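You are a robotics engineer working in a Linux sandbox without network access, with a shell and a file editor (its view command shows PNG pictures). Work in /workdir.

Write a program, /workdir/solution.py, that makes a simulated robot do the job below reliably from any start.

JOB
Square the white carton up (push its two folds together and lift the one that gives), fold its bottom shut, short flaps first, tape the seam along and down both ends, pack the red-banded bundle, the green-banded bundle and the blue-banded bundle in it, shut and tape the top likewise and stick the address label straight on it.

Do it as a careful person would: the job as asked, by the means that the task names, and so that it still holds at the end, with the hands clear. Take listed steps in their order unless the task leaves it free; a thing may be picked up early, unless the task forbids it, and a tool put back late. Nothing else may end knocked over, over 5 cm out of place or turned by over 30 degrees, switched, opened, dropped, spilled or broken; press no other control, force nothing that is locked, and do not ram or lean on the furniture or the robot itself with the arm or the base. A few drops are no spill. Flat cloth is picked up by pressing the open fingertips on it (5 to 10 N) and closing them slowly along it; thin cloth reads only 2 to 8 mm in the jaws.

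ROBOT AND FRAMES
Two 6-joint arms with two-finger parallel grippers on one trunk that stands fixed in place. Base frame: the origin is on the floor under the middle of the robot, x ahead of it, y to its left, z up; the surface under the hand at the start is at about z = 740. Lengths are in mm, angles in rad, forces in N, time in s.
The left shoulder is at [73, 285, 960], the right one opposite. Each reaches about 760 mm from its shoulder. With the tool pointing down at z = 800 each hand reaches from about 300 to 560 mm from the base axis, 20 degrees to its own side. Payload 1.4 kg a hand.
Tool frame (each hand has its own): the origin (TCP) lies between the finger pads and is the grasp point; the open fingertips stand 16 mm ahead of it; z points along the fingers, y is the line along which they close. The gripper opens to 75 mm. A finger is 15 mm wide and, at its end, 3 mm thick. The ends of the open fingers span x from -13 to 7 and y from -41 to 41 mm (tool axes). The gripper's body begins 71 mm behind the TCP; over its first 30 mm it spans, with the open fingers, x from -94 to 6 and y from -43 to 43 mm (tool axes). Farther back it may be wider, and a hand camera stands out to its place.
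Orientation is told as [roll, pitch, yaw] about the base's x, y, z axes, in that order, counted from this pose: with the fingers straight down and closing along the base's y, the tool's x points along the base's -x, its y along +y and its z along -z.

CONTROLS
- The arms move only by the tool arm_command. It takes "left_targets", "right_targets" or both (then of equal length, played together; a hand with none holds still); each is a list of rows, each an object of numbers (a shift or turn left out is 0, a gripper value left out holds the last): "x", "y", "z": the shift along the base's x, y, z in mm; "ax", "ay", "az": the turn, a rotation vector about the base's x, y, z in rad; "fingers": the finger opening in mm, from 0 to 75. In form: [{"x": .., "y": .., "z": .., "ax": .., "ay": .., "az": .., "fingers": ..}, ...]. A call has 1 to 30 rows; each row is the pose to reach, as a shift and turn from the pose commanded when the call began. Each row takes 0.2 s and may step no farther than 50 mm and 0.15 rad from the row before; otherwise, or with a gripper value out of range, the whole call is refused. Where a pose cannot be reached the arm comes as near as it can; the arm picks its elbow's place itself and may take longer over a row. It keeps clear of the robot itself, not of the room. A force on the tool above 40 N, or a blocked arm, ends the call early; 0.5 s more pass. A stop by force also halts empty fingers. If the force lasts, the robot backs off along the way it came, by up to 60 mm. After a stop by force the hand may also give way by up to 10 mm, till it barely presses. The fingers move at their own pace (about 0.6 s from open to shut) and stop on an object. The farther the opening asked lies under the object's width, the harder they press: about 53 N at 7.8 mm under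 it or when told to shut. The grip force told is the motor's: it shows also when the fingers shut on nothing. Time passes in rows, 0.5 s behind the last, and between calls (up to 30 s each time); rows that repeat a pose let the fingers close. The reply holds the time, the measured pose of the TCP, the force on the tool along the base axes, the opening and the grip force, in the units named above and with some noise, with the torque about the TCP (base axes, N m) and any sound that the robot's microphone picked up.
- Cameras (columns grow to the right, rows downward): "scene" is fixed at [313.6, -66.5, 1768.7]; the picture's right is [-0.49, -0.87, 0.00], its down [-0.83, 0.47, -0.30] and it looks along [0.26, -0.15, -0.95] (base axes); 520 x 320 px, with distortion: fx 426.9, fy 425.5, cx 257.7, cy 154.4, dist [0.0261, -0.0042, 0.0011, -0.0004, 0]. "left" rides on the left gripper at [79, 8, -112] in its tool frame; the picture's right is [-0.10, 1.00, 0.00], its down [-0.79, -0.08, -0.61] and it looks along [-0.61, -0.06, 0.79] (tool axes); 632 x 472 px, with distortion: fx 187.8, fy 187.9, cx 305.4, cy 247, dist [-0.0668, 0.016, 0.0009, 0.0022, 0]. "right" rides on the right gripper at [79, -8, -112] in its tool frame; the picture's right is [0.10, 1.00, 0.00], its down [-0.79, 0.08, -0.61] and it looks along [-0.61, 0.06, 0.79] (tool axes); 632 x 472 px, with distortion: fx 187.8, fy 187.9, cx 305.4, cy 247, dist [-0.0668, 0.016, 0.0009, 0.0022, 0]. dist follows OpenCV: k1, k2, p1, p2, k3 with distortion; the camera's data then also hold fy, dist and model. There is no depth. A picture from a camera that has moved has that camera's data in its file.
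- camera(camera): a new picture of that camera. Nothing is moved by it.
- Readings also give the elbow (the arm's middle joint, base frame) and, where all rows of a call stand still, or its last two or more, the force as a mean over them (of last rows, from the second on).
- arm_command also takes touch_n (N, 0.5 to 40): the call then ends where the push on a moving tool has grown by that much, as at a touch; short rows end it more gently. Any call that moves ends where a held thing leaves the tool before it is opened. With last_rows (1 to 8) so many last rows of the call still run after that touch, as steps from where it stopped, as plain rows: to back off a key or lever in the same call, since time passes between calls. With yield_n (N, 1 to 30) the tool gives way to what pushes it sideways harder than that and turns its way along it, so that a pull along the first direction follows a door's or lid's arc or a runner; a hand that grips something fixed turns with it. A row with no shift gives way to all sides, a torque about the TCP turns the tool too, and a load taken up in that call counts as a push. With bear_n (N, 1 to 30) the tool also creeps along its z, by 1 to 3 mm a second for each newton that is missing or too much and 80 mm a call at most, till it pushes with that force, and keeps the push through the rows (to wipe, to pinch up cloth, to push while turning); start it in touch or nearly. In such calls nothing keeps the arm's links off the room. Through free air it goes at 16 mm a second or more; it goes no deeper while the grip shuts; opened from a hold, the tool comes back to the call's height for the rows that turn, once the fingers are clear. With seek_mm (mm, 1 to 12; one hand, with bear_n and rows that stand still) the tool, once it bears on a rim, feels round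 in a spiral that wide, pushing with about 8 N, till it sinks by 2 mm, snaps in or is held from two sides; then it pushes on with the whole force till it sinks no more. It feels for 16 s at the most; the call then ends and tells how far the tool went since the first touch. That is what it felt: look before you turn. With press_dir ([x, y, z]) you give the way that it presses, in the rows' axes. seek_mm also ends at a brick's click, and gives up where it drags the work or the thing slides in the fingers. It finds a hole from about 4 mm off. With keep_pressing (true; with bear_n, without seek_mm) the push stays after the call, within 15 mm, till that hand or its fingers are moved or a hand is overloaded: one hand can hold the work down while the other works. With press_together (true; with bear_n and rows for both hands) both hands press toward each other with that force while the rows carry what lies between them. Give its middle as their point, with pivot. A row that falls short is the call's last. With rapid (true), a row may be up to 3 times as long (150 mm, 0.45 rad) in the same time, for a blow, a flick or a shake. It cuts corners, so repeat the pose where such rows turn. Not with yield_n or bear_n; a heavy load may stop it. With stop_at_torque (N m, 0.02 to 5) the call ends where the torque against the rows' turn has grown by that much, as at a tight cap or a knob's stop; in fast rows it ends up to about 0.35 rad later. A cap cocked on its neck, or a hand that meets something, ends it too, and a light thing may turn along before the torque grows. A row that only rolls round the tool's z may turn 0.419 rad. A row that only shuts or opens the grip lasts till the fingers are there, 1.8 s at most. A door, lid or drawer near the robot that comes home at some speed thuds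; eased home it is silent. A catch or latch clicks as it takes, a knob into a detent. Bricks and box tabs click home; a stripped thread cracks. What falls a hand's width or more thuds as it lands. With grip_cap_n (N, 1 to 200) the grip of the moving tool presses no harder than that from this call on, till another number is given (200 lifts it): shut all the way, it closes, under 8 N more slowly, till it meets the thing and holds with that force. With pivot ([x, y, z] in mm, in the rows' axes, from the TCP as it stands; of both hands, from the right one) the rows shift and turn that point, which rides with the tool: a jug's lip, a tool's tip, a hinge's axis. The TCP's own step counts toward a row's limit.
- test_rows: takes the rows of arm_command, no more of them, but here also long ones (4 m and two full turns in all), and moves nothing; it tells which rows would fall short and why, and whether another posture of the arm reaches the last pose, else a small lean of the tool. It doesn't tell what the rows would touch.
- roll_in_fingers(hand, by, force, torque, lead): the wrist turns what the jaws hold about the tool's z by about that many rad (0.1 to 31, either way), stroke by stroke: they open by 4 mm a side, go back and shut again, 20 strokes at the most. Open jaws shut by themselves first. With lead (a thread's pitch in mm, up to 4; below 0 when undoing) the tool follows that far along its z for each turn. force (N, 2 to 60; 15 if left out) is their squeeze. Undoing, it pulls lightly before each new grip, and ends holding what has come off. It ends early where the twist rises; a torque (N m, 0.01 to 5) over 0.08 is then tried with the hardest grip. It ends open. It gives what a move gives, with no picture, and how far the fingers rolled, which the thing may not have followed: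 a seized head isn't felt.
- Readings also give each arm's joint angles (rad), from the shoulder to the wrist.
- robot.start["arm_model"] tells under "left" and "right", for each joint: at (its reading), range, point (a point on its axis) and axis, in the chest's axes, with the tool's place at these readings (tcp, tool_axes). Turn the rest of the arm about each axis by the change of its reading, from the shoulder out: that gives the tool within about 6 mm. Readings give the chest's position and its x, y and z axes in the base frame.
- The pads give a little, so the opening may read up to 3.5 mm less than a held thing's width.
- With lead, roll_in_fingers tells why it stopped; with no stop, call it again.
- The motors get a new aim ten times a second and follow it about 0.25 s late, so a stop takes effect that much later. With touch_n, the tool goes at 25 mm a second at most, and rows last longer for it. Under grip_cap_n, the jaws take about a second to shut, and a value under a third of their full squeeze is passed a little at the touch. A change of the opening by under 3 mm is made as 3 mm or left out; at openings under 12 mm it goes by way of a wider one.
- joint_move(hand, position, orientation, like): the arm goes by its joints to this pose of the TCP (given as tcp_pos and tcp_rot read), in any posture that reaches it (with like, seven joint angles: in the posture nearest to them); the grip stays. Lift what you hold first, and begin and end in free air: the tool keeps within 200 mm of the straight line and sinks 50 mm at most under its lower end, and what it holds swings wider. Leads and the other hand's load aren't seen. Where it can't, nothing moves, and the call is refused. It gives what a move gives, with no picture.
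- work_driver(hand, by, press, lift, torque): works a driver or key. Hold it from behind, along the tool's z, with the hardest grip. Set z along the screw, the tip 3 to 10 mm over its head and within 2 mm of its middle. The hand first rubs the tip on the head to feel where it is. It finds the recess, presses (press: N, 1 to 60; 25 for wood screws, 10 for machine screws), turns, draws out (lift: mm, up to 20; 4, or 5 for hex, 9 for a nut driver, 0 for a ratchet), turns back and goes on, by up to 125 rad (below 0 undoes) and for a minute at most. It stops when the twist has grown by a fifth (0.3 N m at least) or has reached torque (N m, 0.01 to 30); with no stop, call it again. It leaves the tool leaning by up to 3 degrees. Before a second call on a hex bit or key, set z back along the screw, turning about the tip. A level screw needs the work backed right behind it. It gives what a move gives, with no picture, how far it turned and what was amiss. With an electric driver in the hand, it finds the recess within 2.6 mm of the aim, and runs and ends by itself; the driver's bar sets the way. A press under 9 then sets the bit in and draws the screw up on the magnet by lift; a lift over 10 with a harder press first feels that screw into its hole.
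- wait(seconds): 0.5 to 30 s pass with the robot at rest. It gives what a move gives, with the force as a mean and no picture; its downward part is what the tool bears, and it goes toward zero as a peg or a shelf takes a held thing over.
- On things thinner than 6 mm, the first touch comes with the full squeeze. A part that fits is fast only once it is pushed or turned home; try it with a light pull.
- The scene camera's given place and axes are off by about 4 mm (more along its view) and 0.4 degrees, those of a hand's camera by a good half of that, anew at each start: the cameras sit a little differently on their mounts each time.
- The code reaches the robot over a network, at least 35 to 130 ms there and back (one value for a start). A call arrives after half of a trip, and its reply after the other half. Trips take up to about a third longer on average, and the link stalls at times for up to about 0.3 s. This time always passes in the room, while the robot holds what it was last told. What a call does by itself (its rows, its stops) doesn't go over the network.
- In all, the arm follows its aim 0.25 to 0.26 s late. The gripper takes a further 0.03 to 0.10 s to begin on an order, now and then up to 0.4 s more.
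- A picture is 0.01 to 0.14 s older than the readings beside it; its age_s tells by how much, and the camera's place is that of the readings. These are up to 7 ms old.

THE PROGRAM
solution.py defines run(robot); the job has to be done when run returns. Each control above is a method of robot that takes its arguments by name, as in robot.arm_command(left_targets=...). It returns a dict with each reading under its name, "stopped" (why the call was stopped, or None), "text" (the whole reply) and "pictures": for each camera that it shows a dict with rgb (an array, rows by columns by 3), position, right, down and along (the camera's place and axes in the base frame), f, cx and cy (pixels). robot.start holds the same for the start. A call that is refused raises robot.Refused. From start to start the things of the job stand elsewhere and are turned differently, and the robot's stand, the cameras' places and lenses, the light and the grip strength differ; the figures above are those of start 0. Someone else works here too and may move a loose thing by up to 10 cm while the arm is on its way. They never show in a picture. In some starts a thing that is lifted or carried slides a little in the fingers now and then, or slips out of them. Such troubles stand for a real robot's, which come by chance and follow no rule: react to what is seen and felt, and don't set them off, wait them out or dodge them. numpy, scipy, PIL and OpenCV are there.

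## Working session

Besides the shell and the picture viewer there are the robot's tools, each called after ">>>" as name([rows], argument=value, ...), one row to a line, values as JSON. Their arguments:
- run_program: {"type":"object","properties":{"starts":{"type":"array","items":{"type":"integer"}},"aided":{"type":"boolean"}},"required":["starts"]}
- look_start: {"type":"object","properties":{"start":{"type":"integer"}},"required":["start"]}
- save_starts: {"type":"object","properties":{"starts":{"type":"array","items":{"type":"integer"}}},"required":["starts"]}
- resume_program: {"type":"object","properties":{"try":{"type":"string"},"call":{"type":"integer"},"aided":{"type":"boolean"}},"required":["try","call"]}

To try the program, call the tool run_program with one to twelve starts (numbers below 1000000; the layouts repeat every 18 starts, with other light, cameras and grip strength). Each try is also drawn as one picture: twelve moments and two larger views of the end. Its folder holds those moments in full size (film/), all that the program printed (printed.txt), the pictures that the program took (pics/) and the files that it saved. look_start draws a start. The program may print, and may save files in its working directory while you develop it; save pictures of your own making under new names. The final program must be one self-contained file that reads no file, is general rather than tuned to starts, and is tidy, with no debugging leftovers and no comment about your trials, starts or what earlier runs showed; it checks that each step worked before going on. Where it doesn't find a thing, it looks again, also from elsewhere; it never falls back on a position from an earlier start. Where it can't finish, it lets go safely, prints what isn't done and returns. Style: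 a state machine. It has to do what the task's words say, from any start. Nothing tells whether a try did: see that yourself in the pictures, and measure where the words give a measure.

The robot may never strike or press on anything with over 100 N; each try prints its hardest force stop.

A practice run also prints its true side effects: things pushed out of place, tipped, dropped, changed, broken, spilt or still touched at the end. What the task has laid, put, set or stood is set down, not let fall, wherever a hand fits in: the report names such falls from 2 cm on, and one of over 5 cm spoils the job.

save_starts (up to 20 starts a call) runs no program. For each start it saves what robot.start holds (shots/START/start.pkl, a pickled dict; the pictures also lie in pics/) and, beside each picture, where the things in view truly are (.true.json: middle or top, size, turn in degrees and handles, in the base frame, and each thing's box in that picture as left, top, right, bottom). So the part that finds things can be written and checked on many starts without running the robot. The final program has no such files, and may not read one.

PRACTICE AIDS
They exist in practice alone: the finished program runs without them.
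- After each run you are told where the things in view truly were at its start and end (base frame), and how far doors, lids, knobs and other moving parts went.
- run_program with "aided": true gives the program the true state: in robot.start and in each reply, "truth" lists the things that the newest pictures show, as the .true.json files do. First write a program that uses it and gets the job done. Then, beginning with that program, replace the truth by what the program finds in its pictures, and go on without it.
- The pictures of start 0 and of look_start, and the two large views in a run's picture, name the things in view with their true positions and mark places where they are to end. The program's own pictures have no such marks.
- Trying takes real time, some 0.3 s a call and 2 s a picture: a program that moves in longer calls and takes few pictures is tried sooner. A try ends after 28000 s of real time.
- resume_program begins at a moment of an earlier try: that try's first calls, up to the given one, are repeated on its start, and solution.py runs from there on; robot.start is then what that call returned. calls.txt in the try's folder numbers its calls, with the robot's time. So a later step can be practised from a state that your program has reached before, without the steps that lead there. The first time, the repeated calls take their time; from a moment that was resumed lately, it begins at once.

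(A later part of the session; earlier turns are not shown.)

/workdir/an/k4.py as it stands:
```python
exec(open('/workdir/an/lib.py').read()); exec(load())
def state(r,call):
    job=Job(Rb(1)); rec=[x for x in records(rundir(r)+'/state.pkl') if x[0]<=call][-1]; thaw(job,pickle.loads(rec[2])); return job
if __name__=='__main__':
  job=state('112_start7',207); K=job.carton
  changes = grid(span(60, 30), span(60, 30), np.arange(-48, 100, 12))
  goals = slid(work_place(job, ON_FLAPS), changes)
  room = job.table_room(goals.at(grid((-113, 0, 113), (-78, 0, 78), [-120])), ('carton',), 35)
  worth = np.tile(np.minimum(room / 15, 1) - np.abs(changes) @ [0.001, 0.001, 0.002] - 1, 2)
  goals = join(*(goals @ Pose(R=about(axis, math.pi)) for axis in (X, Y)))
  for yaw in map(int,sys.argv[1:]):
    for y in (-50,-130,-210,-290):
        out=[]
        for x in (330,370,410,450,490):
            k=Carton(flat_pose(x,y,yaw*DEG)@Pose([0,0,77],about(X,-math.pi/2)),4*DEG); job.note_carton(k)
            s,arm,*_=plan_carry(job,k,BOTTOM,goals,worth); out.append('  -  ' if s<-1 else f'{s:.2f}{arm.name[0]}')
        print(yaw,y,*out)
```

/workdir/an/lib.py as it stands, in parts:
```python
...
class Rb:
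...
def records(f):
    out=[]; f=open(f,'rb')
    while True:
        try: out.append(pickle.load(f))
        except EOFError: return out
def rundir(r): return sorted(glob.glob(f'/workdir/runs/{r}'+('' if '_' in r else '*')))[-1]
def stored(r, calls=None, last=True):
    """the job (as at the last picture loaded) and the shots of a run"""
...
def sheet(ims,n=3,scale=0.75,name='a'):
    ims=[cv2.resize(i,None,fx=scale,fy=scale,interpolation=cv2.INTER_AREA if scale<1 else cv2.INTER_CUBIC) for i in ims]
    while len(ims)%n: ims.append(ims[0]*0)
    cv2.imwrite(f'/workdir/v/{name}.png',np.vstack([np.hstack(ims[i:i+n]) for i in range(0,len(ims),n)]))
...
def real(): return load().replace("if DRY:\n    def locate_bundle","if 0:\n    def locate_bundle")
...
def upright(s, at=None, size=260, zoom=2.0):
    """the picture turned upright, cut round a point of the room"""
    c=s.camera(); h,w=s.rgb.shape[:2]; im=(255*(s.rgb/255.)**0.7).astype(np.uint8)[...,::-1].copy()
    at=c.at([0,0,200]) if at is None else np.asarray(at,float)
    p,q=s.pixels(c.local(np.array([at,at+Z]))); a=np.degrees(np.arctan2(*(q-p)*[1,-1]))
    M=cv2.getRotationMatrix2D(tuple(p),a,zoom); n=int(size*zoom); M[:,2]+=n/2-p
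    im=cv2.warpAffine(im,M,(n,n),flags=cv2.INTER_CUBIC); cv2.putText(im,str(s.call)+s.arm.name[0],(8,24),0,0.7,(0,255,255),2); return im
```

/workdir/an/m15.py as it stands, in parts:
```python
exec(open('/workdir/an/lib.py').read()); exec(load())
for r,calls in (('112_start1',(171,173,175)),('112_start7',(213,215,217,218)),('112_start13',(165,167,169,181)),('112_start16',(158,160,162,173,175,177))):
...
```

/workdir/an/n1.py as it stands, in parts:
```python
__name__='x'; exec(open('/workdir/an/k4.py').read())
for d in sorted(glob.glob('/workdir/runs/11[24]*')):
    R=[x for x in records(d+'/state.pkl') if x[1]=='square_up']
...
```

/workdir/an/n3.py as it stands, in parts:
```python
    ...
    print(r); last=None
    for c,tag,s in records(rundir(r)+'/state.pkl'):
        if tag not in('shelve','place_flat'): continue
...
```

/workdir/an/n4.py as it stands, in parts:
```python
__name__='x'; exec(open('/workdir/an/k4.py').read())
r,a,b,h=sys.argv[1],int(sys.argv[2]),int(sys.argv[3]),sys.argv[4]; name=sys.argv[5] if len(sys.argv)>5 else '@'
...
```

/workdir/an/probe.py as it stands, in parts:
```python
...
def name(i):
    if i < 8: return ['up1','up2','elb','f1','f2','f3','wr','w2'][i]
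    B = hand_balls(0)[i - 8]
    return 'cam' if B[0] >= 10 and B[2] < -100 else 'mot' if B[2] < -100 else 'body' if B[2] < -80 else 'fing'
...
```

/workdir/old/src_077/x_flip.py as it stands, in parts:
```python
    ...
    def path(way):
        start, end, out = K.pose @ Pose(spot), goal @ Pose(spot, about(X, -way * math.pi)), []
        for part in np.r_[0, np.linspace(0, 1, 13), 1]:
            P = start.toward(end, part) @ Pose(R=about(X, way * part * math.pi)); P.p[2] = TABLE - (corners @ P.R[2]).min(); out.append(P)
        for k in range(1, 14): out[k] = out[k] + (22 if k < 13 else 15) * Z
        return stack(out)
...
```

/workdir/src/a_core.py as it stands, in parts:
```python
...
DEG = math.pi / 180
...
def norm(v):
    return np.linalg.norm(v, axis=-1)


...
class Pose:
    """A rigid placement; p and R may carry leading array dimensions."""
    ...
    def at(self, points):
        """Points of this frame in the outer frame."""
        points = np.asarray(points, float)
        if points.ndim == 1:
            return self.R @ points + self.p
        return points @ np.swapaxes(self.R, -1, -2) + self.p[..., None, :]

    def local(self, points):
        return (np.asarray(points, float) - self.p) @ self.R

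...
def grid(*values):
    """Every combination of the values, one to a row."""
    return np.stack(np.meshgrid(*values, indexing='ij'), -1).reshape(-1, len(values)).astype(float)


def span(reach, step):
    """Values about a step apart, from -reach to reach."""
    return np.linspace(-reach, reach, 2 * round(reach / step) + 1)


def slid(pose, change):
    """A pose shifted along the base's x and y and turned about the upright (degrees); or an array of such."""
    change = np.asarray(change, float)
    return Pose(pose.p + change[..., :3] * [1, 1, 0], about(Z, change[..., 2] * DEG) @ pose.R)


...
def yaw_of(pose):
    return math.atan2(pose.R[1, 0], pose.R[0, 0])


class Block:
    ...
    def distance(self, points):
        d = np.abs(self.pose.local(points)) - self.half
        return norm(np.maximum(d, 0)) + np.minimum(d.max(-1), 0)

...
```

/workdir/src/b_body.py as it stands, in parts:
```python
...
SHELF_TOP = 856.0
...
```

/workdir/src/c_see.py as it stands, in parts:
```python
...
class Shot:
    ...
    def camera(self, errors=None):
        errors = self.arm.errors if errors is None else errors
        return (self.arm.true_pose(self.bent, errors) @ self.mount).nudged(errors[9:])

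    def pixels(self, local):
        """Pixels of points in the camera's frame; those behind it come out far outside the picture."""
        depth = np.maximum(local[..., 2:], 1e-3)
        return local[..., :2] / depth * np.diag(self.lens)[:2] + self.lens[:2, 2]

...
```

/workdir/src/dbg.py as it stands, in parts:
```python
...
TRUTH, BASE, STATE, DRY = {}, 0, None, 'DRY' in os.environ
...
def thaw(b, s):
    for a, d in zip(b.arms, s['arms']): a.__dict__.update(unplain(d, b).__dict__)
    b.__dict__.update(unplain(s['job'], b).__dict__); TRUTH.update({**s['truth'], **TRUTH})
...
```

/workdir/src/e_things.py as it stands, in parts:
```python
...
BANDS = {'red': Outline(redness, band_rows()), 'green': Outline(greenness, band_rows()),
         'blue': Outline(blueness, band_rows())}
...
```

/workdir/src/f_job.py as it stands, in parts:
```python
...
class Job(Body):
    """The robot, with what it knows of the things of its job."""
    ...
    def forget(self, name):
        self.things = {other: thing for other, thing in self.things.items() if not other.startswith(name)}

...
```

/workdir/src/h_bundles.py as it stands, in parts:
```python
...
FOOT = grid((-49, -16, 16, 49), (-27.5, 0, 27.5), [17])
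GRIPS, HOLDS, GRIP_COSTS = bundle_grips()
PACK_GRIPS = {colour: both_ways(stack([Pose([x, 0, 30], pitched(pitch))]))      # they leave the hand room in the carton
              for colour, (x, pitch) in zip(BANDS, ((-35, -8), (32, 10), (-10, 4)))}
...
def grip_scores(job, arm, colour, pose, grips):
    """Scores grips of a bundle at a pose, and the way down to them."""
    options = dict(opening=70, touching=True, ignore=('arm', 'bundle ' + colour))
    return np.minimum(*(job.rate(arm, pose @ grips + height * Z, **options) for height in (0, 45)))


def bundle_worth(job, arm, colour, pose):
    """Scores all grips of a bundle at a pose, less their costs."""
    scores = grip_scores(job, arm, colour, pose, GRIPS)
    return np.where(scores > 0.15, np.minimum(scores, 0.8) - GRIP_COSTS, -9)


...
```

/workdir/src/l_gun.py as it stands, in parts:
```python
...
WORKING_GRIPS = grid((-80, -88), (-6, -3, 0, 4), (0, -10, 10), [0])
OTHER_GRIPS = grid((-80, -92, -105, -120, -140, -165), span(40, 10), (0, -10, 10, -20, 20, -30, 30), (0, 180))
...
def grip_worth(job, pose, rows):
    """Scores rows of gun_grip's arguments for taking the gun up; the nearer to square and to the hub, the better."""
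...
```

```bash
cd /workdir && sed -n '1,100p' src/g_survey.py; cat src/e_things.py | sed -n '1,45p'
```

```text
# ---------------------------------------------------------------- getting to know the place

def overview(job):
    """Pictures of the whole table from high above."""
    arm, shots = job.right, []
    for heading, roll in ((0.55, 1.2), (1.0, 0), (0.15, -1.6), (-0.4, -1.2), (-1.0, -1.7), (-1.0, 1.2)):
        job.travel(arm, arm.tool([heading, -0.1, 1.45, 1.5, math.pi / 2, roll]))
        shots.append(job.shot(arm))
    return shots


def find_flat(shots):
    """The flat carton's pose and the sightings of it, in pictures that are not yet calibrated."""
    guesses = [search([shot], FLAT, flat_pose(350, -250, 0), (240, 300), 90, 20) for shot in shots]
    guesses += [slid(guess, (0, 0, 180)) for guess in guesses]
    seen = [list(filter(None, (sighting(shot, FLAT.at(guess)) for shot in shots))) for guess in guesses]
    return max(zip(guesses, seen), key=lambda pair: sum(len(one[1]) for one in pair[1]))


def find_table(shots, things):
    """The frame in the table's front left corner, x along its front, given places of things that lie on it."""
    changes = grid(np.arange(-560, -30, 6), [0], span(24, 1.5))
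    poses = flat_pose(*things.mean(0)[:2], 0) @ Pose(R=about(Z, (changes[:, 2] - 135) * DEG)) @ Pose(changes * X)
    poses = poses[poses.inverse().at(things)[..., 0].min(-1) > 15]
    side = poses[support(shots, TABLE_SIDE, poses, 7).argmax()]
    x = fit(shots, lambda x: TABLE_SIDE.at(side.nudged([x[0], 0, 0, 0, 0, x[1]])), (8, 2))[0]
    side = side.nudged([x[0], 0, 0, 0, 0, x[1]])
    depths = side.local(things)[:, 1].min() + np.arange(-260, -18, 3.0)
    points = side.at(grid(depths, np.arange(20, 900, 10), [0])[:, [1, 0, 2]])
    total, count = 0, 0
    for shot in shots:
        white, warm = (shot.colour_at(colour, points).reshape(len(depths), -1, 8) for colour in (whiteness, warmth))
        step = sum(np.abs((values[4:] - values[:-4]).mean(-1)) for values in (np.log(white + 0.1), warm))
        usual = middle(white[warm > 0.3])
        wood = ((warm[4:] > 0.3) & (white[:-4] < 1.25 * usual + 0.6)).all(-1) & np.isfinite(step)
        total, count = total + np.where(wood, np.minimum(step, 0.2), 0).sum(-1), count + wood.sum(-1)
    return side @ Pose(depths[2 + (total / (count + 15)).argmax()] * Y)


def feeder_part(shots, label):
    """How much of the feeder's dark foot shows where it would, behind a label that lies so."""
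    points = label.at(grid(span(50, 10), (50, 65, 78), [-50]))
    return sum(((shot.colour_at(warmth, points) < 0.1) & (shot.colour_at(whiteness, points) < 0.9)).sum()
               for shot in shots)


def locate_label(shots, pose, reach):
    """The pose of the label on its feeder, or None."""
    pose, part = locate(shots, LABEL, pose, reach, 90, 9)
    return max((pose, slid(pose, (0, 0, 180))), key=lambda one: feeder_part(shots, one)) if part > 0.4 else None


def place_things(job, shots):
    """Finds the things on the table in pictures, and notes them as obstacles. Gives the names of those not found."""
    missing = []
    for colour in BANDS:
        pose = locate_bundle(shots, colour, flat_pose(500, -50, 0), (300, 400))
        job.note_bundle(colour, pose) if pose else missing.append(f'the {colour}-banded bundle')
    pose = locate_label(shots, flat_pose(640, -50, 0, LABEL_HEIGHT), (260, 360))
    job.note_label(pose) if pose else missing.append('the label')
    pose, part = locate(shots, GUN, flat_pose(200, -550, 0, GUN_HEIGHT), (260, 240), 180, 12)
    job.note_gun(pose) if part > 0.4 else missing.append('the tape gun')
    pose, part = locate(shots, LEAFLET, flat_pose(520, -380, -125 * DEG), (260, 340), 60, 18)
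    if part > 0.4:
        job.things['leaflet'] = block(pose @ LEAN, (-215, 0, -30), (215, 312, 4))
    job.table = find_table(shots, np.array([pose.p for pose in (job.flat, *job.bundles.values())]))
    job.things['wall'] = block(job.table, (-200, -2000, -800), (0, 2000, 2000))
    return missing


def varied_views(job, arm, count):
    """Tool poses that show the flat carton from postures as unlike as can be, in a short order."""
    poses, _, part = job.viewpoints(arm, job.flat.at(FLAT.points[::8]), (200, 430), 0.45, count=15000)
    q = arm.reach(poses)[0]
    q = q[(job.clearance(arm, q) > 45) & (part > min(0.6, 0.8 * part.max()))]
    chosen, order = [arm.q], [arm.q]
    while len(chosen) <= min(count, len(q)):
        chosen.append(q[np.min([norm((q - one) * [1.5, 1.5, 1.5, 1, 1, 0.6]) for one in chosen], 0).argmax()])
    chosen.pop(0)
    while chosen:
        order.append(chosen.pop(int(np.argmin([np.abs(one - order[-1]).max() for one in chosen]))))
    return [arm.true_pose(one) for one in order[1:]]


def study_arm(job, arm, sightings):
    """Learns an arm's errors by looking at the flat carton from many sides. Gives the pictures."""
    shots = []
    for pose in varied_views(job, arm, 10):
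        job.travel(arm, pose, margin=30)
        shots.append(job.shot(arm))
        seen = sighting(shots[-1], FLAT.at(job.flat))
        if seen:
            sightings.append(seen)
            job.flat = calibrate(sightings, FLAT, job.flat)[0]
    return shots


def survey(job):


# ---------------------------------------------------------------- the other things

def flat_outline():
    """The upper faces of the flat carton's flaps; x runs from its left fold to the right, y to its top."""
    def corner(x, y):
        return x, y, 6.3 + 5.2 * min(x + 185, 150) / 150

    rows = []
    for side in (1, -1):
        for x0, x1, end in ((-183, -38, 123.5), (-32.4, 183, 127.2)):
            rows += edge(corner(x0, side * end), corner(x1, side * end), side * Y)
            rows += edge(corner(x0, side * 51), corner(x0, side * end), -X)
            rows += edge(corner(x1, side * 51), corner(x1, side * end), X)
    return Outline(whiteness, rows)


FLAT = flat_outline()


def band_rows(x=18.5, y=28.0, z=32.5):
    """The band round a bundle, which lies along x."""
    rows = []
    for s in (1, -1):
        rows += edge((s * x, -y, z), (s * x, y, z), s * X, spacing=4)
        for height, out, face, across in ((z, s * Y, Z, s * Y), (z, Z, s * Y, Z), (0, -Z, s * Y, 0 * Z)):
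            rows += edge((-x, s * y, height), (x, s * y, height), out, face, across, 4)
        for end in (1, -1):
            rows += edge((end * x, s * y, 0), (end * x, s * y, z), end * X, s * Y, spacing=4)
    return rows


BANDS = {'red': Outline(redness, band_rows()), 'green': Outline(greenness, band_rows()),
         'blue': Outline(blueness, band_rows())}


def gun_outline():
    """The red hub and handle of the tape gun, which lies on its side; x runs from the handle to the hub."""
    ways = about(Z, np.arange(36) * 10 * DEG)
    rows = [(37 * R[:, 0] + 26 * Z, R[:, 1], R[:, 0], Z, 0 * Z) for R in ways]
    rows += edge((-192, -35, 14), (-192, -13, 14), -X, Z, -X)
    for y, out in ((-35, -Y), (-13, Y)):
        rows += edge((-192, y, 14), (-64, y, 14), out, Z, out, 6)
        rows += edge((-192, y, -14), (-64, y, -14), -Z, out, spacing=6)
```

```bash
cd /workdir && cat > an/n5.py <<'E'
exec(open('/workdir/an/lib.py').read()); exec(real())
ims=[]
for r in sys.argv[1:]:
    job,S=stored(r,range(55,69)); 
    j=Job(Rb(1)); thaw(j,pickle.loads([x for x in records(rundir(r)+'/state.pkl') if x[1]=='shelve'][0][2])); T=j.table
    pts=T.at(np.vstack([grid(range(0,500,8),[0],[0]),grid([0],range(0,800,8),[0]),grid([0],[0,200,400],range(0,300,12))]))
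    best=sorted(S,key=lambda s:norm(s.pixels(s.camera().local(T.at([[30,170,0]])))[0]-[305,247]))[:2]
    for s in best:
        im=(255*(s.rgb/255.)**0.8).astype(np.uint8)[...,::-1].copy(); loc=s.camera().local(pts)
        for p in s.pixels(loc[loc[:,2]>50]):
            if np.abs(p).max()<2000: cv2.circle(im,(int(p[0]),int(p[1])),1,(0,0,255),-1)
        im=im[::-1,::-1].copy(); cv2.putText(im,r[-8:]+' '+str(s.call),(30,40),0,0.7,(0,255,255),2); ims.append(im)
sheet(ims,2,1.0)
E
python3 an/n5.py 114_start122 114_start10
```

```text
(no output)
```

View /workdir/v/a.png

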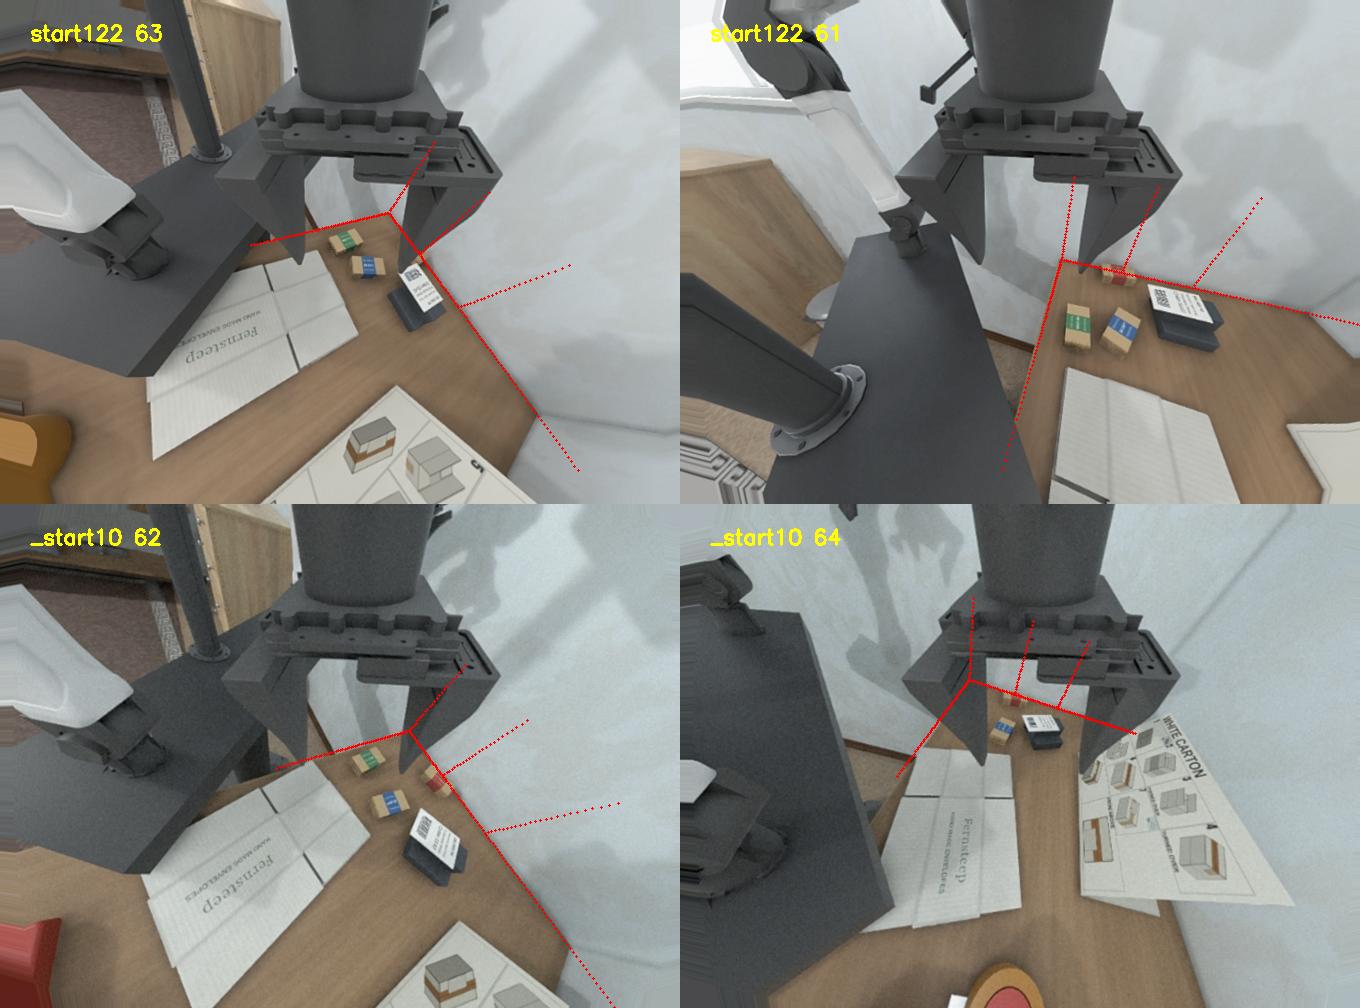

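```bash
cd /workdir && cat > an/n6.py <<'E'
exec(open('/workdir/an/lib.py').read()); exec(real())
ims=[]
for r in sys.argv[1:]:
    job,S=stored(r,range(8,69)); 
    j=Job(Rb(1)); thaw(j,pickle.loads([x for x in records(rundir(r)+'/state.pkl') if x[1]=='shelve'][0][2])); T=j.table
    # rectify onto the floor, in the table's frame
    xs,ys=np.arange(-200,200,2.),np.arange(-700,100,2.)
    P=T.at(grid(ys,xs,[-740])[:,[1,0,2]]); best=None
    for s in S:
        if s.call<55: continue
        loc=s.camera().local(P); ok=loc[:,2]>0.5*norm(loc)
        px=s.pixels(np.where(ok[:,None],loc,[0,0,1])).astype(np.float32).reshape(len(ys),len(xs),2); px[~ok.reshape(len(ys),-1)]=-5
        im=cv2.remap(s.rgb[...,::-1].copy(),px[...,0],px[...,1],cv2.INTER_CUBIC); im=(255*(im/255.)**0.7).astype(np.uint8)
        sc=(im[100:,60:140].min(-1)>120).mean()
        im[::6,100]=(0,0,255); im[::6,75]=(0,255,0); im[::6,50]=(255,0,0); cv2.putText(im,r[9:]+' '+str(s.call),(5,20),0,0.6,(0,255,255),2)
        if best is None or sc>best[0]: best=(sc,im)
    ims.append(best[1])
sheet(ims,6,1.0)
E
python3 an/n6.py 114_start122 114_start10 114_start117 114_start120 114_start108 114_start110 114_start112 114_start113 114_start116 114_start123 114_start125 114_start7
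```

```text
(no output)
```

View /workdir/v/a.png

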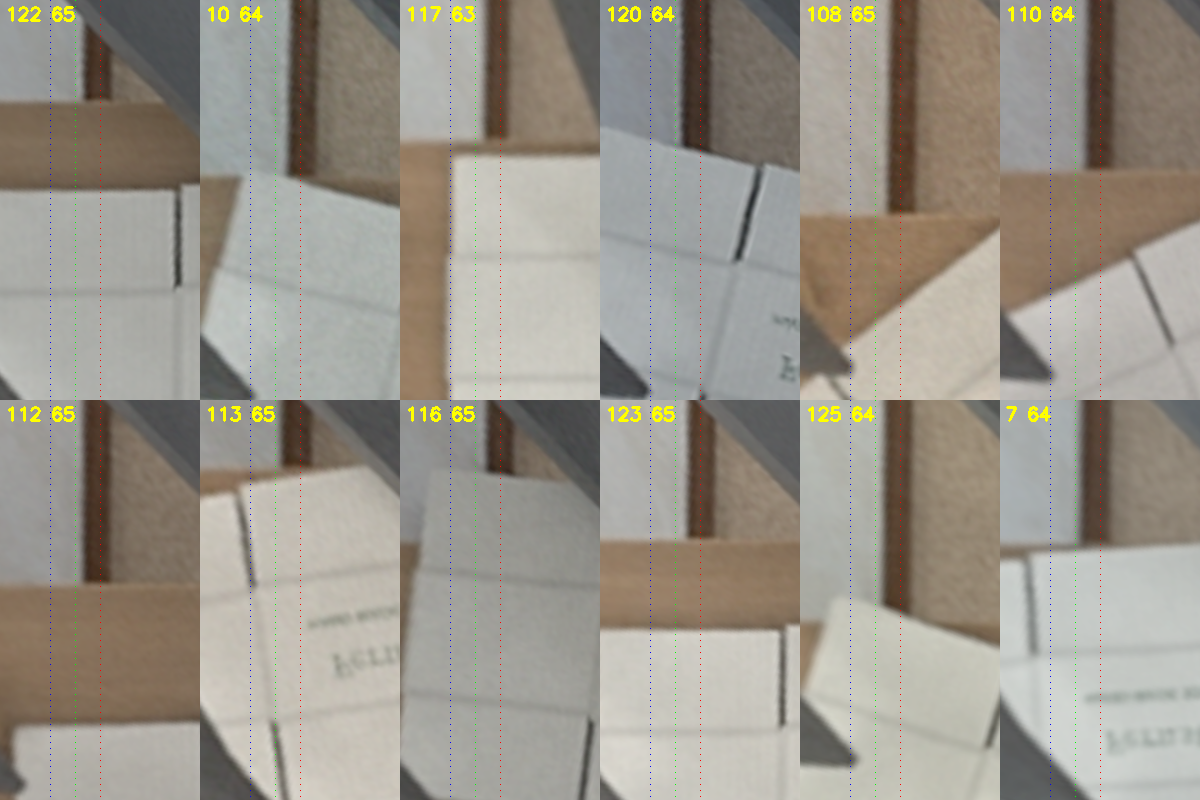

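```bash
cd /workdir && cat > an/n7.py <<'E'
__name__='x'; exec(open('/workdir/an/k4.py').read())
def first_states(tag,pat='11[24]*'):
    out={}
    for d in sorted(glob.glob('/workdir/runs/'+pat)):
        if not os.path.exists(d+'/state.pkl'): continue
        R=[x for x in records(d+'/state.pkl') if x[1]==tag]
        if R: out[int(d.split('start')[1])%18]=(os.path.basename(d),R[0][2])
    return dict(sorted(out.items()))
def job_of(s):
    job=Job(Rb(1)); TRUTH.clear(); thaw(job,pickle.loads(s)); job.visits=Counter(); return job
if sys.argv[0].endswith('n7.py'):
  rows, slants = grid((0, -20, 20, -32, 32), span(70, 10)), grid((0, -10, 10, -20, 20), (0, -11, 11, -22, 22))
  for n,(r,s) in first_states('shelve').items():
    job=job_of(s); out=[]
    for c,P in job.bundles.items():
        others={k:job.things.pop(k) for k in list(job.things) if k.startswith('bundle') and c not in k}
        best=max(((bundle_worth(job,a,c,P),a) for a in job.arms),key=lambda o:o[0].max()); W,a=best; i,j=np.unravel_index(W.argmax(),W.shape)
        job.things|=others
        if W.max()<0.5: out.append(f"{c[0]}({P.p[0]:.0f},{P.p[1]:.0f},{(yaw_of(P)/DEG+90)%180-90:.0f}) wall{job.things['wall'].distance(P.at(FOOT)).min():.0f} {a.name[0]} {W.max():.2f} cost{GRIP_COSTS[i,j]:.2f} {rows[i%len(rows)]}{slants[j]}")
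    print(n,r,*out)
E
python3 an/n7.py
```

```text
0 114_start108 r(678,-11,55) wall1 r 0.44 cost0.36 [-20. -50.][-10.   0.]
1 112_start1
2 114_start110
3 112_start3
4 114_start112
5 114_start113
7 114_start7
8 114_start116
9 114_start117 g(685,17,70) wall24 r -0.37 cost0.75 [  0. -50.][-20. -22.]
10 114_start10 r(677,-17,-23) wall10 l 0.44 cost0.36 [-20. -50.][10.  0.]
11 112_start11
12 114_start120 r(658,-45,-80) wall38 r 0.07 cost0.73 [  0. -40.][-20. -22.]
13 112_start13
14 114_start122 r(584,53,-37) wall-1 r 0.06 cost0.68 [-32. -50.][20. 11.]
15 114_start123
16 112_start16
17 114_start125
```

```bash
cd /workdir && sed -n '46,74p' src/e_things.py; cat src/l_gun.py
```

```text
    return Outline(redness, rows)


GUN, GUN_HEIGHT = gun_outline(), TABLE + 29
LABEL, LABEL_HEIGHT = Outline(whiteness, rectangle((-38, -57), (38, 57), 0)), TABLE + 75    # -y is its free end
LEAN = Pose(2 * Z, about(X, 59.2 * DEG))    # the leaflet's sheet, from the middle of its lower edge
LEAFLET = Outline(whiteness, edge((-210, 0, 0), (210, 0, 0), -Y, spacing=10)
                  + edge((-210, 0, 0), (-210, 190, 0), -X, spacing=10)
                  + edge((210, 0, 0), (210, 190, 0), X, spacing=10)).at(LEAN)
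TABLE_SIDE = Outline(warmth, edge((0, -250, 0), (0, 350, 0), -X, spacing=10))
BUNDLE = np.array([98.0, 55.0, 34.0])


def locate_bundle(shots, colour, pose, reach, rise=0.01):
    """A bundle's pose near a first one, or None."""
    band = BANDS[colour]
    found, part = locate(shots, band, pose, reach, 90, 9, rise=rise)
    inner, outer = (middle([shot.colour_at(band.colour, found.at(grid((-x, x), span(22, 11), [32.5]))) for shot in shots])
                    for x in (14, 34))
    return slid(found, (0, 0, 180 * (found.R[:, 0] @ pose.R[:, 0] < 0))) if part > 0.35 and inner > outer + 0.12 else None


def bundle_block(pose):
    return block(pose, BUNDLE * [-0.5, -0.5, 0], BUNDLE * [0.5, 0.5, 1])


def gun_blocks(pose):
    return {'gun body': block(pose, (-60, -75, -29), (125, 58, 29)),
            'gun handle': block(pose, (-195, -38, -29), (-60, -10, 15))}


# ---------------------------------------------------------------- handling the tape gun

GUN_MIDDLE = Pose([-31.4, -6.2, 0])
GUN_BALLS = np.array([(*about(Z, k * 60 * DEG) @ (26 * X), 30) for k in range(6)]
                     + [(110, -62, z, 13) for z in (-16, 0, 16)] + [(70, -35, z, 18) for z in (-12, 12)]
                     + [(x, -24, 0, 16) for x in range(-70, -181, -22)])
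WORKING_GRIPS = grid((-80, -88), (-6, -3, 0, 4), (0, -10, 10), [0])
OTHER_GRIPS = grid((-80, -92, -105, -120, -140, -165), span(40, 10), (0, -10, 10, -20, 20, -30, 30), (0, 180))


def gun_grip(x=-86, tilt=0, roll=0, spin=0):
    """A grip of the gun's handle from its upper side; without spin, the camera is toward the hub."""
    R = about(X, roll * DEG) @ about(Y, -tilt * DEG) @ axes(-Z, x=X) @ about(Z, spin * DEG)
    return Pose([x, -24, 0], R) @ Pose(4 * Z)


def gun_scores(job, poses, grips):
    """Scores grips of the gun where it lies, and the way down to them."""
    options = dict(opening=50, load=NO_LOAD, touching=True, ignore=('arm', 'gun'))
    return np.minimum(*(job.rate(job.right, poses @ grips + height * Z, **options) for height in (0, 50)))


def grip_worth(job, pose, rows):
    """Scores rows of gun_grip's arguments for taking the gun up; the nearer to square and to the hub, the better."""
    grips, balls = stack([gun_grip(*row) for row in rows]), hand_balls(50)
    centres = grips.at(balls[:, :3])
    room = (np.maximum(norm(centres[..., :2]) - 56, centres[..., 2] - 28) - balls[:, 3]).min(-1)    # to the roll
    score = np.minimum(np.minimum(gun_scores(job, pose, grips), room / 6), 0.8)
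    return np.where(score > 0.1, score - np.abs(rows - [-84, -2, 0, 0]) @ [1 / 250, 1 / 200, 1 / 60, 0], -9)


def gun_places(job):
    """Free places for the gun round its home, and how far each is from it; 1 is out of place."""
    changes = grid(span(132, 12), span(132, 12), np.arange(-24, 85, 6))
    places = slid(job.gun_home @ GUN_MIDDLE, changes) @ GUN_MIDDLE.inverse()
    cost = np.maximum(norm(changes[:, :2]) / 50, np.abs(changes[:, 2]) / 30) + norm(changes) / 1000
    points, home = places.at(GUN_BALLS[:, :3]), job.gun_home.at(GUN_BALLS[:, :3])
    beyond = job.table.local(points)[..., 0].max(-1) - job.table.local(home)[:, 0].max()
    room = job.table_room(points[:, :11], ('gun',))
    free = (room > min(25, room[cost.argmin()] - 3)) & (beyond < 25)
    return places[free], cost[free]


def find_gun(job):
    """Looks for the gun where it was last, and then all over the table. If it was moved there, so is its home."""
    last, lay_there = job.gun, 'gun body' in job.things
    shot = job.look_from(job.right, last.at(GUN.points[::4]), (220, 330), 0.75)
    pose, part = locate([shot], GUN, last, 125, 45, 12)
    if part < 0.45:
        pose, part = locate(overview(job), GUN, flat_pose(250, -500, 0, GUN_HEIGHT), (320, 300), 180, 14)
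    if part < 0.4:
        raise Failed('the tape gun is lost')
    job.note_gun(pose)
    if not job.gun_home or lay_there and last.gap(pose)[0] > 25:
        job.gun_home = pose @ last.inverse() @ (job.gun_home or last)


def check_hold(job):
    job.see_hold(job.right, GUN, job.right.grasp, GUN_BALLS, 0.3)


def see_gun(job):
    """The gun's pose as seen from the hand that stands over it."""
    pose, part = locate([job.shot(job.right)], GUN, job.gun, 30, 10, 6, rise=5)
    if part < 0.35:
        raise Failed('the tape gun is not where it was')
    return pose


def pick_gun(job, x, tilt, roll, spin):
    arm, grip = job.right, gun_grip(x, tilt, roll, spin)
    job.travel(arm, job.gun @ grip + 55 * Z, 50)
    pose = see_gun(job)
    if arm.reach(pose @ grip)[1] < -0.02:
        raise Failed('the tape gun lies beyond this grip')
    job.move(arm, pose @ grip + 35 * Z)
    job.settle(arm, 1.5)
    job.move(arm, pose @ grip, speed=60)
    job.settle(arm, 2)
    if arm.true_pose().p[2] > arm.aim.pose.p[2] + 5 or not 17 < job.grip(arm, 0) < 29:
        job.grip(arm, 50)
        job.shift(arm, 55 * Z)
        raise Failed('the tape gun was not gripped')
    job.take(arm, 'gun', gun_grip(x, tilt, 0, spin), GUN_BALLS, 4)
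    job.shift(arm, 25 * Z, speed=50)
    check_hold(job)


def lay_gun(job, goal):
    """Lays the gun down till the table bears it, and lets go."""
    arm = job.right
    job.travel(arm, goal @ arm.grasp + 25 * Z, margin=12, pace=0.7)
    check_hold(job)
    pose = goal @ arm.grasp
    job.move(arm, pose + 15 * Z)
    job.settle(arm, 3, 2)
    job.move(arm, pose, speed=40)
    job.move(arm, pose, push=-4.5 * Z, speed=40)
    job.grip(arm, 50)
    job.note_gun(goal)
    job.move(arm, pose + 55 * Z, speed=80)


def nearest_place(job, places, cost, hold):
    """The place of least cost at which the gun can be laid down with a hold, and that cost."""
    among = np.flatnonzero(job.right.reach(places @ hold)[1] > 0.04)
    among = among[np.argsort(cost[among])[:900]]
    score = gun_scores(job, places[among], hold)
    total = np.where(score > 0.25, cost[among] + 0.3 * np.maximum(0.8 - score, 0), 9)
    return (places[among[total.argmin()]], total.min()) if len(among) else (None, 9)


def draw_gun(job, shifts, worth):
    """Slides the gun by the best of some shifts, with the fingertips on its roll."""
    pose, options = job.gun, []
    for number in np.argsort(-np.asarray(worth))[:4]:
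        ease, tool = plan_draw(job, job.right, ('arm', 'gun'), pose.at(grid(span(16, 16), span(16, 16), [27])), shifts[number])
        options.append((ease + worth[number], tool, shifts[number]))
    score, tool, shift = max(options, key=lambda option: option[0], default=(-9,) * 3)
    job.trace('draw gun', round(score, 2), shift)
    if score < 0:
        raise Failed('the hand does not get at the tape gun')
    draw_along(job, job.right, tool, shift, 9, lambda: see_gun(job).p - pose.p)
    job.forget('gun')
    job.gun = pose + shift


def free_gun(job):
    """Draws the gun out from where no grip gets at its handle."""
    shifts = np.vstack([about(Z, np.arange(0, 360, 30) * DEG) @ (far * X) for far in (45, 75)])
    shifts = shifts[job.table_room((job.gun + shifts).at(GUN_BALLS[:11, :3]), ('gun',)) > 25]
    draw_gun(job, shifts, [max(grip_worth(job, job.gun + shift, WORKING_GRIPS).max(),
                               grip_worth(job, job.gun + shift, OTHER_GRIPS).max() - 0.3) - norm(shift) / 500
                           for shift in shifts])


def move_gun(job, places, cost):
    """Takes the gun with any grip that serves, and lays it at the best of some places."""
    worth, options = grip_worth(job, job.gun, OTHER_GRIPS), []
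    for number in np.argsort(-worth)[:40]:
        if worth[number] > -9:
            goal, price = nearest_place(job, places, cost, gun_grip(*OTHER_GRIPS[number] * [1, 1, 0, 1]))
            options.append((price - worth[number], goal, OTHER_GRIPS[number]))
    price, goal, row = min(options, key=lambda option: option[0], default=(9, None, None))
    job.trace('move gun', round(price, 2), row)
    if price > 5:
        free_gun(job)
    else:
        pick_gun(job, *row)
        lay_gun(job, goal)


def take_gun(job):
    """Takes the gun for taping; first it is turned, if the wrist does not reach round to that grip."""
    find_gun(job)
    worth = grip_worth(job, job.gun, WORKING_GRIPS)
    if worth.max() > 0.1:
        pick_gun(job, *WORKING_GRIPS[worth.argmax()])
        return tape
    places, cost = gun_places(job)
    among = np.flatnonzero(job.right.reach(places @ gun_grip(tilt=-2))[1] > 0.16)
    among = among[np.argsort(cost[among])[:300]]
    among = among[gun_scores(job, places[among], gun_grip(tilt=-2)) > 0.8]
    move_gun(job, places[among], cost[among])
    return take_gun


def put_gun_down(job):
    goal, price = nearest_place(job, *gun_places(job), job.right.grasp)
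    if price > 5:
        raise Failed('there is no place for the tape gun')
    lay_gun(job, goal)
    return check_tape


def return_gun(job):
    """Sees to it that the gun lies as it was found."""
    find_gun(job)
    shift, angle = (job.gun @ GUN_MIDDLE).gap(job.gun_home @ GUN_MIDDLE)
    if shift < 38 and angle < 24 * DEG or job.visits[return_gun] > 5:
        return reach_label
    if angle < 24 * DEG and job.visits[return_gun] > 1:
        home = (job.gun_home @ GUN_MIDDLE).p - (job.gun @ GUN_MIDDLE).p
        draw_gun(job, np.outer((1, 0.8, 0.6), home), (0.4, 0.3, 0.2))
    else:
        move_gun(job, *gun_places(job))
    return return_gun
```

```bash
cd /workdir && cat > an/n8.py <<'E'
exec(open('/workdir/an/n7.py').read())
for n,(r,s) in first_states('shelve').items():
    job=job_of(s); job.forget('bundle'); job.forget('carton'); G=job.gun; W=grip_worth(job,G,WORKING_GRIPS); O=grip_worth(job,G,OTHER_GRIPS)
    print(n,r,np.round(G.p[:2]),round(yaw_of(G)/DEG),'work %.2f other %.2f'%(W.max(),O.max()),OTHER_GRIPS[O.argmax()])
E
python3 an/n8.py; cat > an/n9.py <<'E'
exec(open('/workdir/an/lib.py').read()); exec(real())
job,S=stored('114_start113',range(55,69)); j=Job(Rb(1)); thaw(j,pickle.loads([x for x in records(rundir('114_start113')+'/state.pkl') if x[1]=='shelve'][0][2]))
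best=sorted(S,key=lambda s:norm(s.pixels(s.camera().local(j.gun.at([[-40,0,0]])))[0]-[305,330]))[:3]
sheet([upright(s,j.gun.at([-40,0,0]),220,2.0) for s in best],3,1.0)
E
python3 an/n9.py
```

```text
0 114_start108 [ 248. -691.] -34 work -9.00 other 0.66 [-92.  20.   0. 180.]
1 112_start1 [ 238. -569.] -13 work 0.75 other 0.72 [-80.  10.   0.   0.]
2 114_start110 [ 213. -606.] -46 work -9.00 other 0.66 [-92.  20.   0. 180.]
3 112_start3 [  83. -582.] -24 work 0.78 other 0.77 [-80.   0.   0.   0.]
4 114_start112 [ 160. -605.] -41 work -9.00 other 0.66 [-92.  20.   0. 180.]
5 114_start113 [ 151. -457.] -21 work -9.00 other -9.00 [-80. -40.   0.   0.]
7 114_start7 [ 261. -529.] -43 work -9.00 other 0.19 [-120.  -10.   10.  180.]
8 114_start116 [  88. -646.] -38 work 0.78 other 0.77 [-80.   0.   0.   0.]
9 114_start117 [ 175. -558.] -22 work 0.77 other 0.76 [-92.   0.   0.   0.]
10 114_start10 [ 214. -634.] -47 work -9.00 other 0.66 [-92.  20.   0. 180.]
11 112_start11 [ 199. -546.] -53 work -9.00 other 0.15 [-120.  -10.   10.  180.]
12 114_start120 [ 219. -559.] -35 work -9.00 other 0.48 [-120.    0.   10.  180.]
13 112_start13 [ 142. -603.] -28 work 0.78 other 0.77 [-80.   0.   0.   0.]
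14 114_start122 [  63. -560.] -33 work 0.78 other 0.74 [-80. -10.   0.   0.]
15 114_start123 [  87. -597.] -33 work 0.78 other 0.77 [-80.   0.   0.   0.]
16 112_start16 [ 101. -597.] -40 work 0.48 other 0.71 [-92.  10.   0.   0.]
17 114_start125 [ 271. -670.] -42 work -9.00 other 0.66 [-92.  20.   0. 180.]
```

View /workdir/v/a.png

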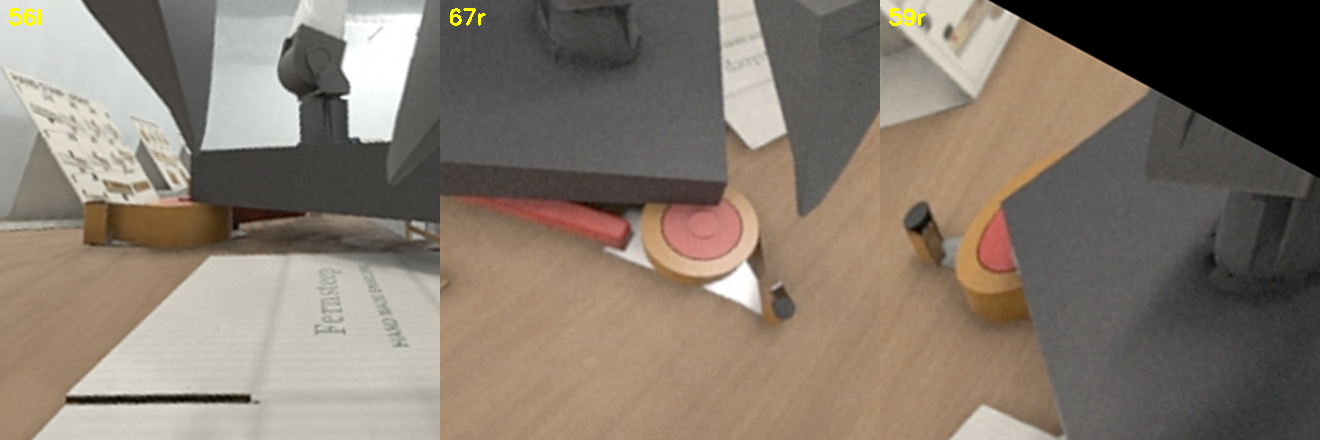

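```bash
cd /workdir && cat > an/n10.py <<'E'
exec(open('/workdir/an/n7.py').read())
job=state('114_start116',98); job.forget('bundle')
for c in BANDS:
    print(c)
    for yaw in (-30,-15,0,15,30):
      out=[]
      for x in (80,98,116):
        P=slid(Pose(SHELF_TOP*Z),grid([x],(-105,-57,-10,38,85),[yaw]))
        e=grip_scores(job,job.right,c,P[:,None],PACK_GRIPS[c]).max(1); out+=[f'{max(v,0):.1f}' for v in e]+['|']
      print(f'{yaw:4d}',*out)
E
python3 an/n10.py; cat src/n_pack.py
```

```text
red
 -30 1.0 0.6 0.4 0.4 0.3 | 1.0 1.0 1.0 1.0 1.0 | 1.0 1.0 1.0 1.0 1.0 |
 -15 1.0 1.0 0.9 0.8 0.7 | 1.0 1.0 1.0 1.0 1.0 | 1.0 1.0 1.0 1.0 1.0 |
   0 1.0 1.0 1.0 1.0 1.0 | 1.0 1.0 1.0 1.0 1.0 | 1.0 1.0 1.0 1.0 1.0 |
  15 0.8 0.8 0.8 1.0 1.0 | 1.0 0.4 0.6 0.7 0.8 | 1.0 0.0 0.2 0.4 0.5 |
  30 0.5 0.0 0.0 0.0 0.0 | 1.0 0.8 0.0 0.0 0.0 | 1.0 0.9 0.0 0.0 0.0 |
green
 -30 0.9 0.9 0.9 0.9 0.9 | 0.9 0.9 0.9 0.9 0.9 | 0.9 0.9 0.9 0.9 0.9 |
 -15 0.9 0.9 0.9 0.9 0.9 | 0.9 0.9 0.9 0.9 0.8 | 0.9 0.9 0.9 0.9 0.8 |
   0 0.9 0.9 0.9 0.9 0.8 | 0.9 0.9 0.9 0.9 0.8 | 0.9 0.9 0.9 0.9 0.8 |
  15 0.9 0.9 0.9 0.9 0.8 | 0.9 0.9 0.9 0.9 0.8 | 0.9 0.9 0.9 0.9 0.7 |
  30 0.9 0.9 0.8 0.8 0.2 | 0.9 0.8 0.8 0.8 0.0 | 0.9 0.8 0.8 0.8 0.0 |
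blue
 -30 0.0 0.0 0.0 0.0 0.6 | 0.0 0.0 0.0 0.0 0.9 | 0.7 0.6 0.5 0.6 0.9 |
 -15 0.0 0.0 0.0 0.0 0.6 | 0.0 0.0 0.0 0.0 0.7 | 0.7 0.3 0.2 0.2 0.9 |
   0 0.0 0.0 0.0 0.0 0.0 | 0.3 0.0 0.0 0.0 0.0 | 0.9 0.3 0.2 0.1 0.4 |
  15 1.0 0.0 0.0 0.0 0.0 | 1.0 0.0 0.0 0.0 0.0 | 1.0 0.4 0.3 0.2 0.3 |
  30 1.0 0.0 0.0 0.0 0.0 | 1.0 0.2 0.0 0.0 0.0 | 1.0 0.9 0.6 0.5 0.5 |


# ---------------------------------------------------------------- packing

FLOOR = Pose((2 * BOARD - HALF[2]) * Z, about(Z, math.pi))      # in the carton's frame, x to its left
PACKING = dict(zip(BANDS, ([(40, 186, 16), (42, 150, 12), (48, 100, 9), (54, 45, 8), (53, 8, 8)],
                           [(-40, 186, 16), (-42, 150, 13), (-48, 100, 12), (-55, 42, 12), (-50, 9, 12)],
                           [(0, 186, 16), (0, 150, 12), (0, 100, 8), (0, 39, 6)])))     # x, z and roll, from the top


def packing_path(colour):
    """A bundle's poses on its way into the carton: to the left end, to the right end, or on top of those two."""
    return stack([FLOOR @ Pose([x, -8, z], about(X, -roll * DEG)) for x, z, roll in PACKING[colour]])


def pack(job):
    """Lays the next bundle in the carton."""
    arm, colour = job.right, next(colour for colour in BANDS if colour not in job.packed)
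    bundles, grips = packing_path(colour), PACK_GRIPS[colour]
    if 'bundle ' + colour not in job.things:
        if is_packed(job, colour):
            return line_up
        find_bundle(job, colour)
    scores = grip_scores(job, arm, colour, job.bundles[colour], grips)
    job.trace(colour, scores)
    if scores.max() < 0.1:
        bring_on(job, [colour])
        return pack
    pick_bundle(job, arm, colour, grips[scores.argmax()], grips[0])
    carry_bundle(job, arm, job.carton.pose @ bundles[0] @ grips[0] + 6 * Z, 10)
    if job.see_hold(arm, BANDS[colour], grips[0], BUNDLE_BALLS, 0.3).gap(grips[0])[0] > 10:
        raise Failed(f'the {colour}-banded bundle has slid in the fingers')
    carton = sight_carton(job, job.shot(arm), 9, rise=4)
    if not carton:
        raise Failed('the carton is not where it was')
    path = carton.pose @ bundles @ grips[0]
    job.move(arm, path[0])
    job.settle(arm, 2)
    for stage in range(1, len(path.p)):
        job.move(arm, path[stage], speed=60)
        job.trace(stage)
        if lag(arm)[2] > 12:
            job.follow({arm: [Step(pose) for pose in path[stage - 1::-1]]}, 80)
            raise Failed(f'the {colour}-banded bundle does not go in')
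    job.grip(arm, 66)
    job.follow({arm: [Step(pose) for pose in path[-2::-1]]}, 80)
    if not is_packed(job, colour):
        raise Failed(f'the {colour}-banded bundle does not lie in the carton')
    return pack if len(job.packed) < len(BANDS) else line_up


def is_packed(job, colour):
    """Sees and notes whether a bundle lies in its place in the carton, low enough for the flaps to shut."""
    for number in range(3):
        carton = glance(job, job.right)
        place = carton.pose @ Pose(packing_path(colour).p[-1] - 7 * Z)
        shot = job.look_from(job.right, place.at(FOOT), slant=0.9, afresh=True) if number else job.shot(job.right)
        found = locate_bundle([shot], colour, place, 30, rise=10)
        job.trace('in', found and carton.pose.local(found.p))
        if found and found.p[2] + BUNDLE[2] < carton.lid.p[2]:
            job.packed.append(colour)
            break
    return colour in job.packed
```

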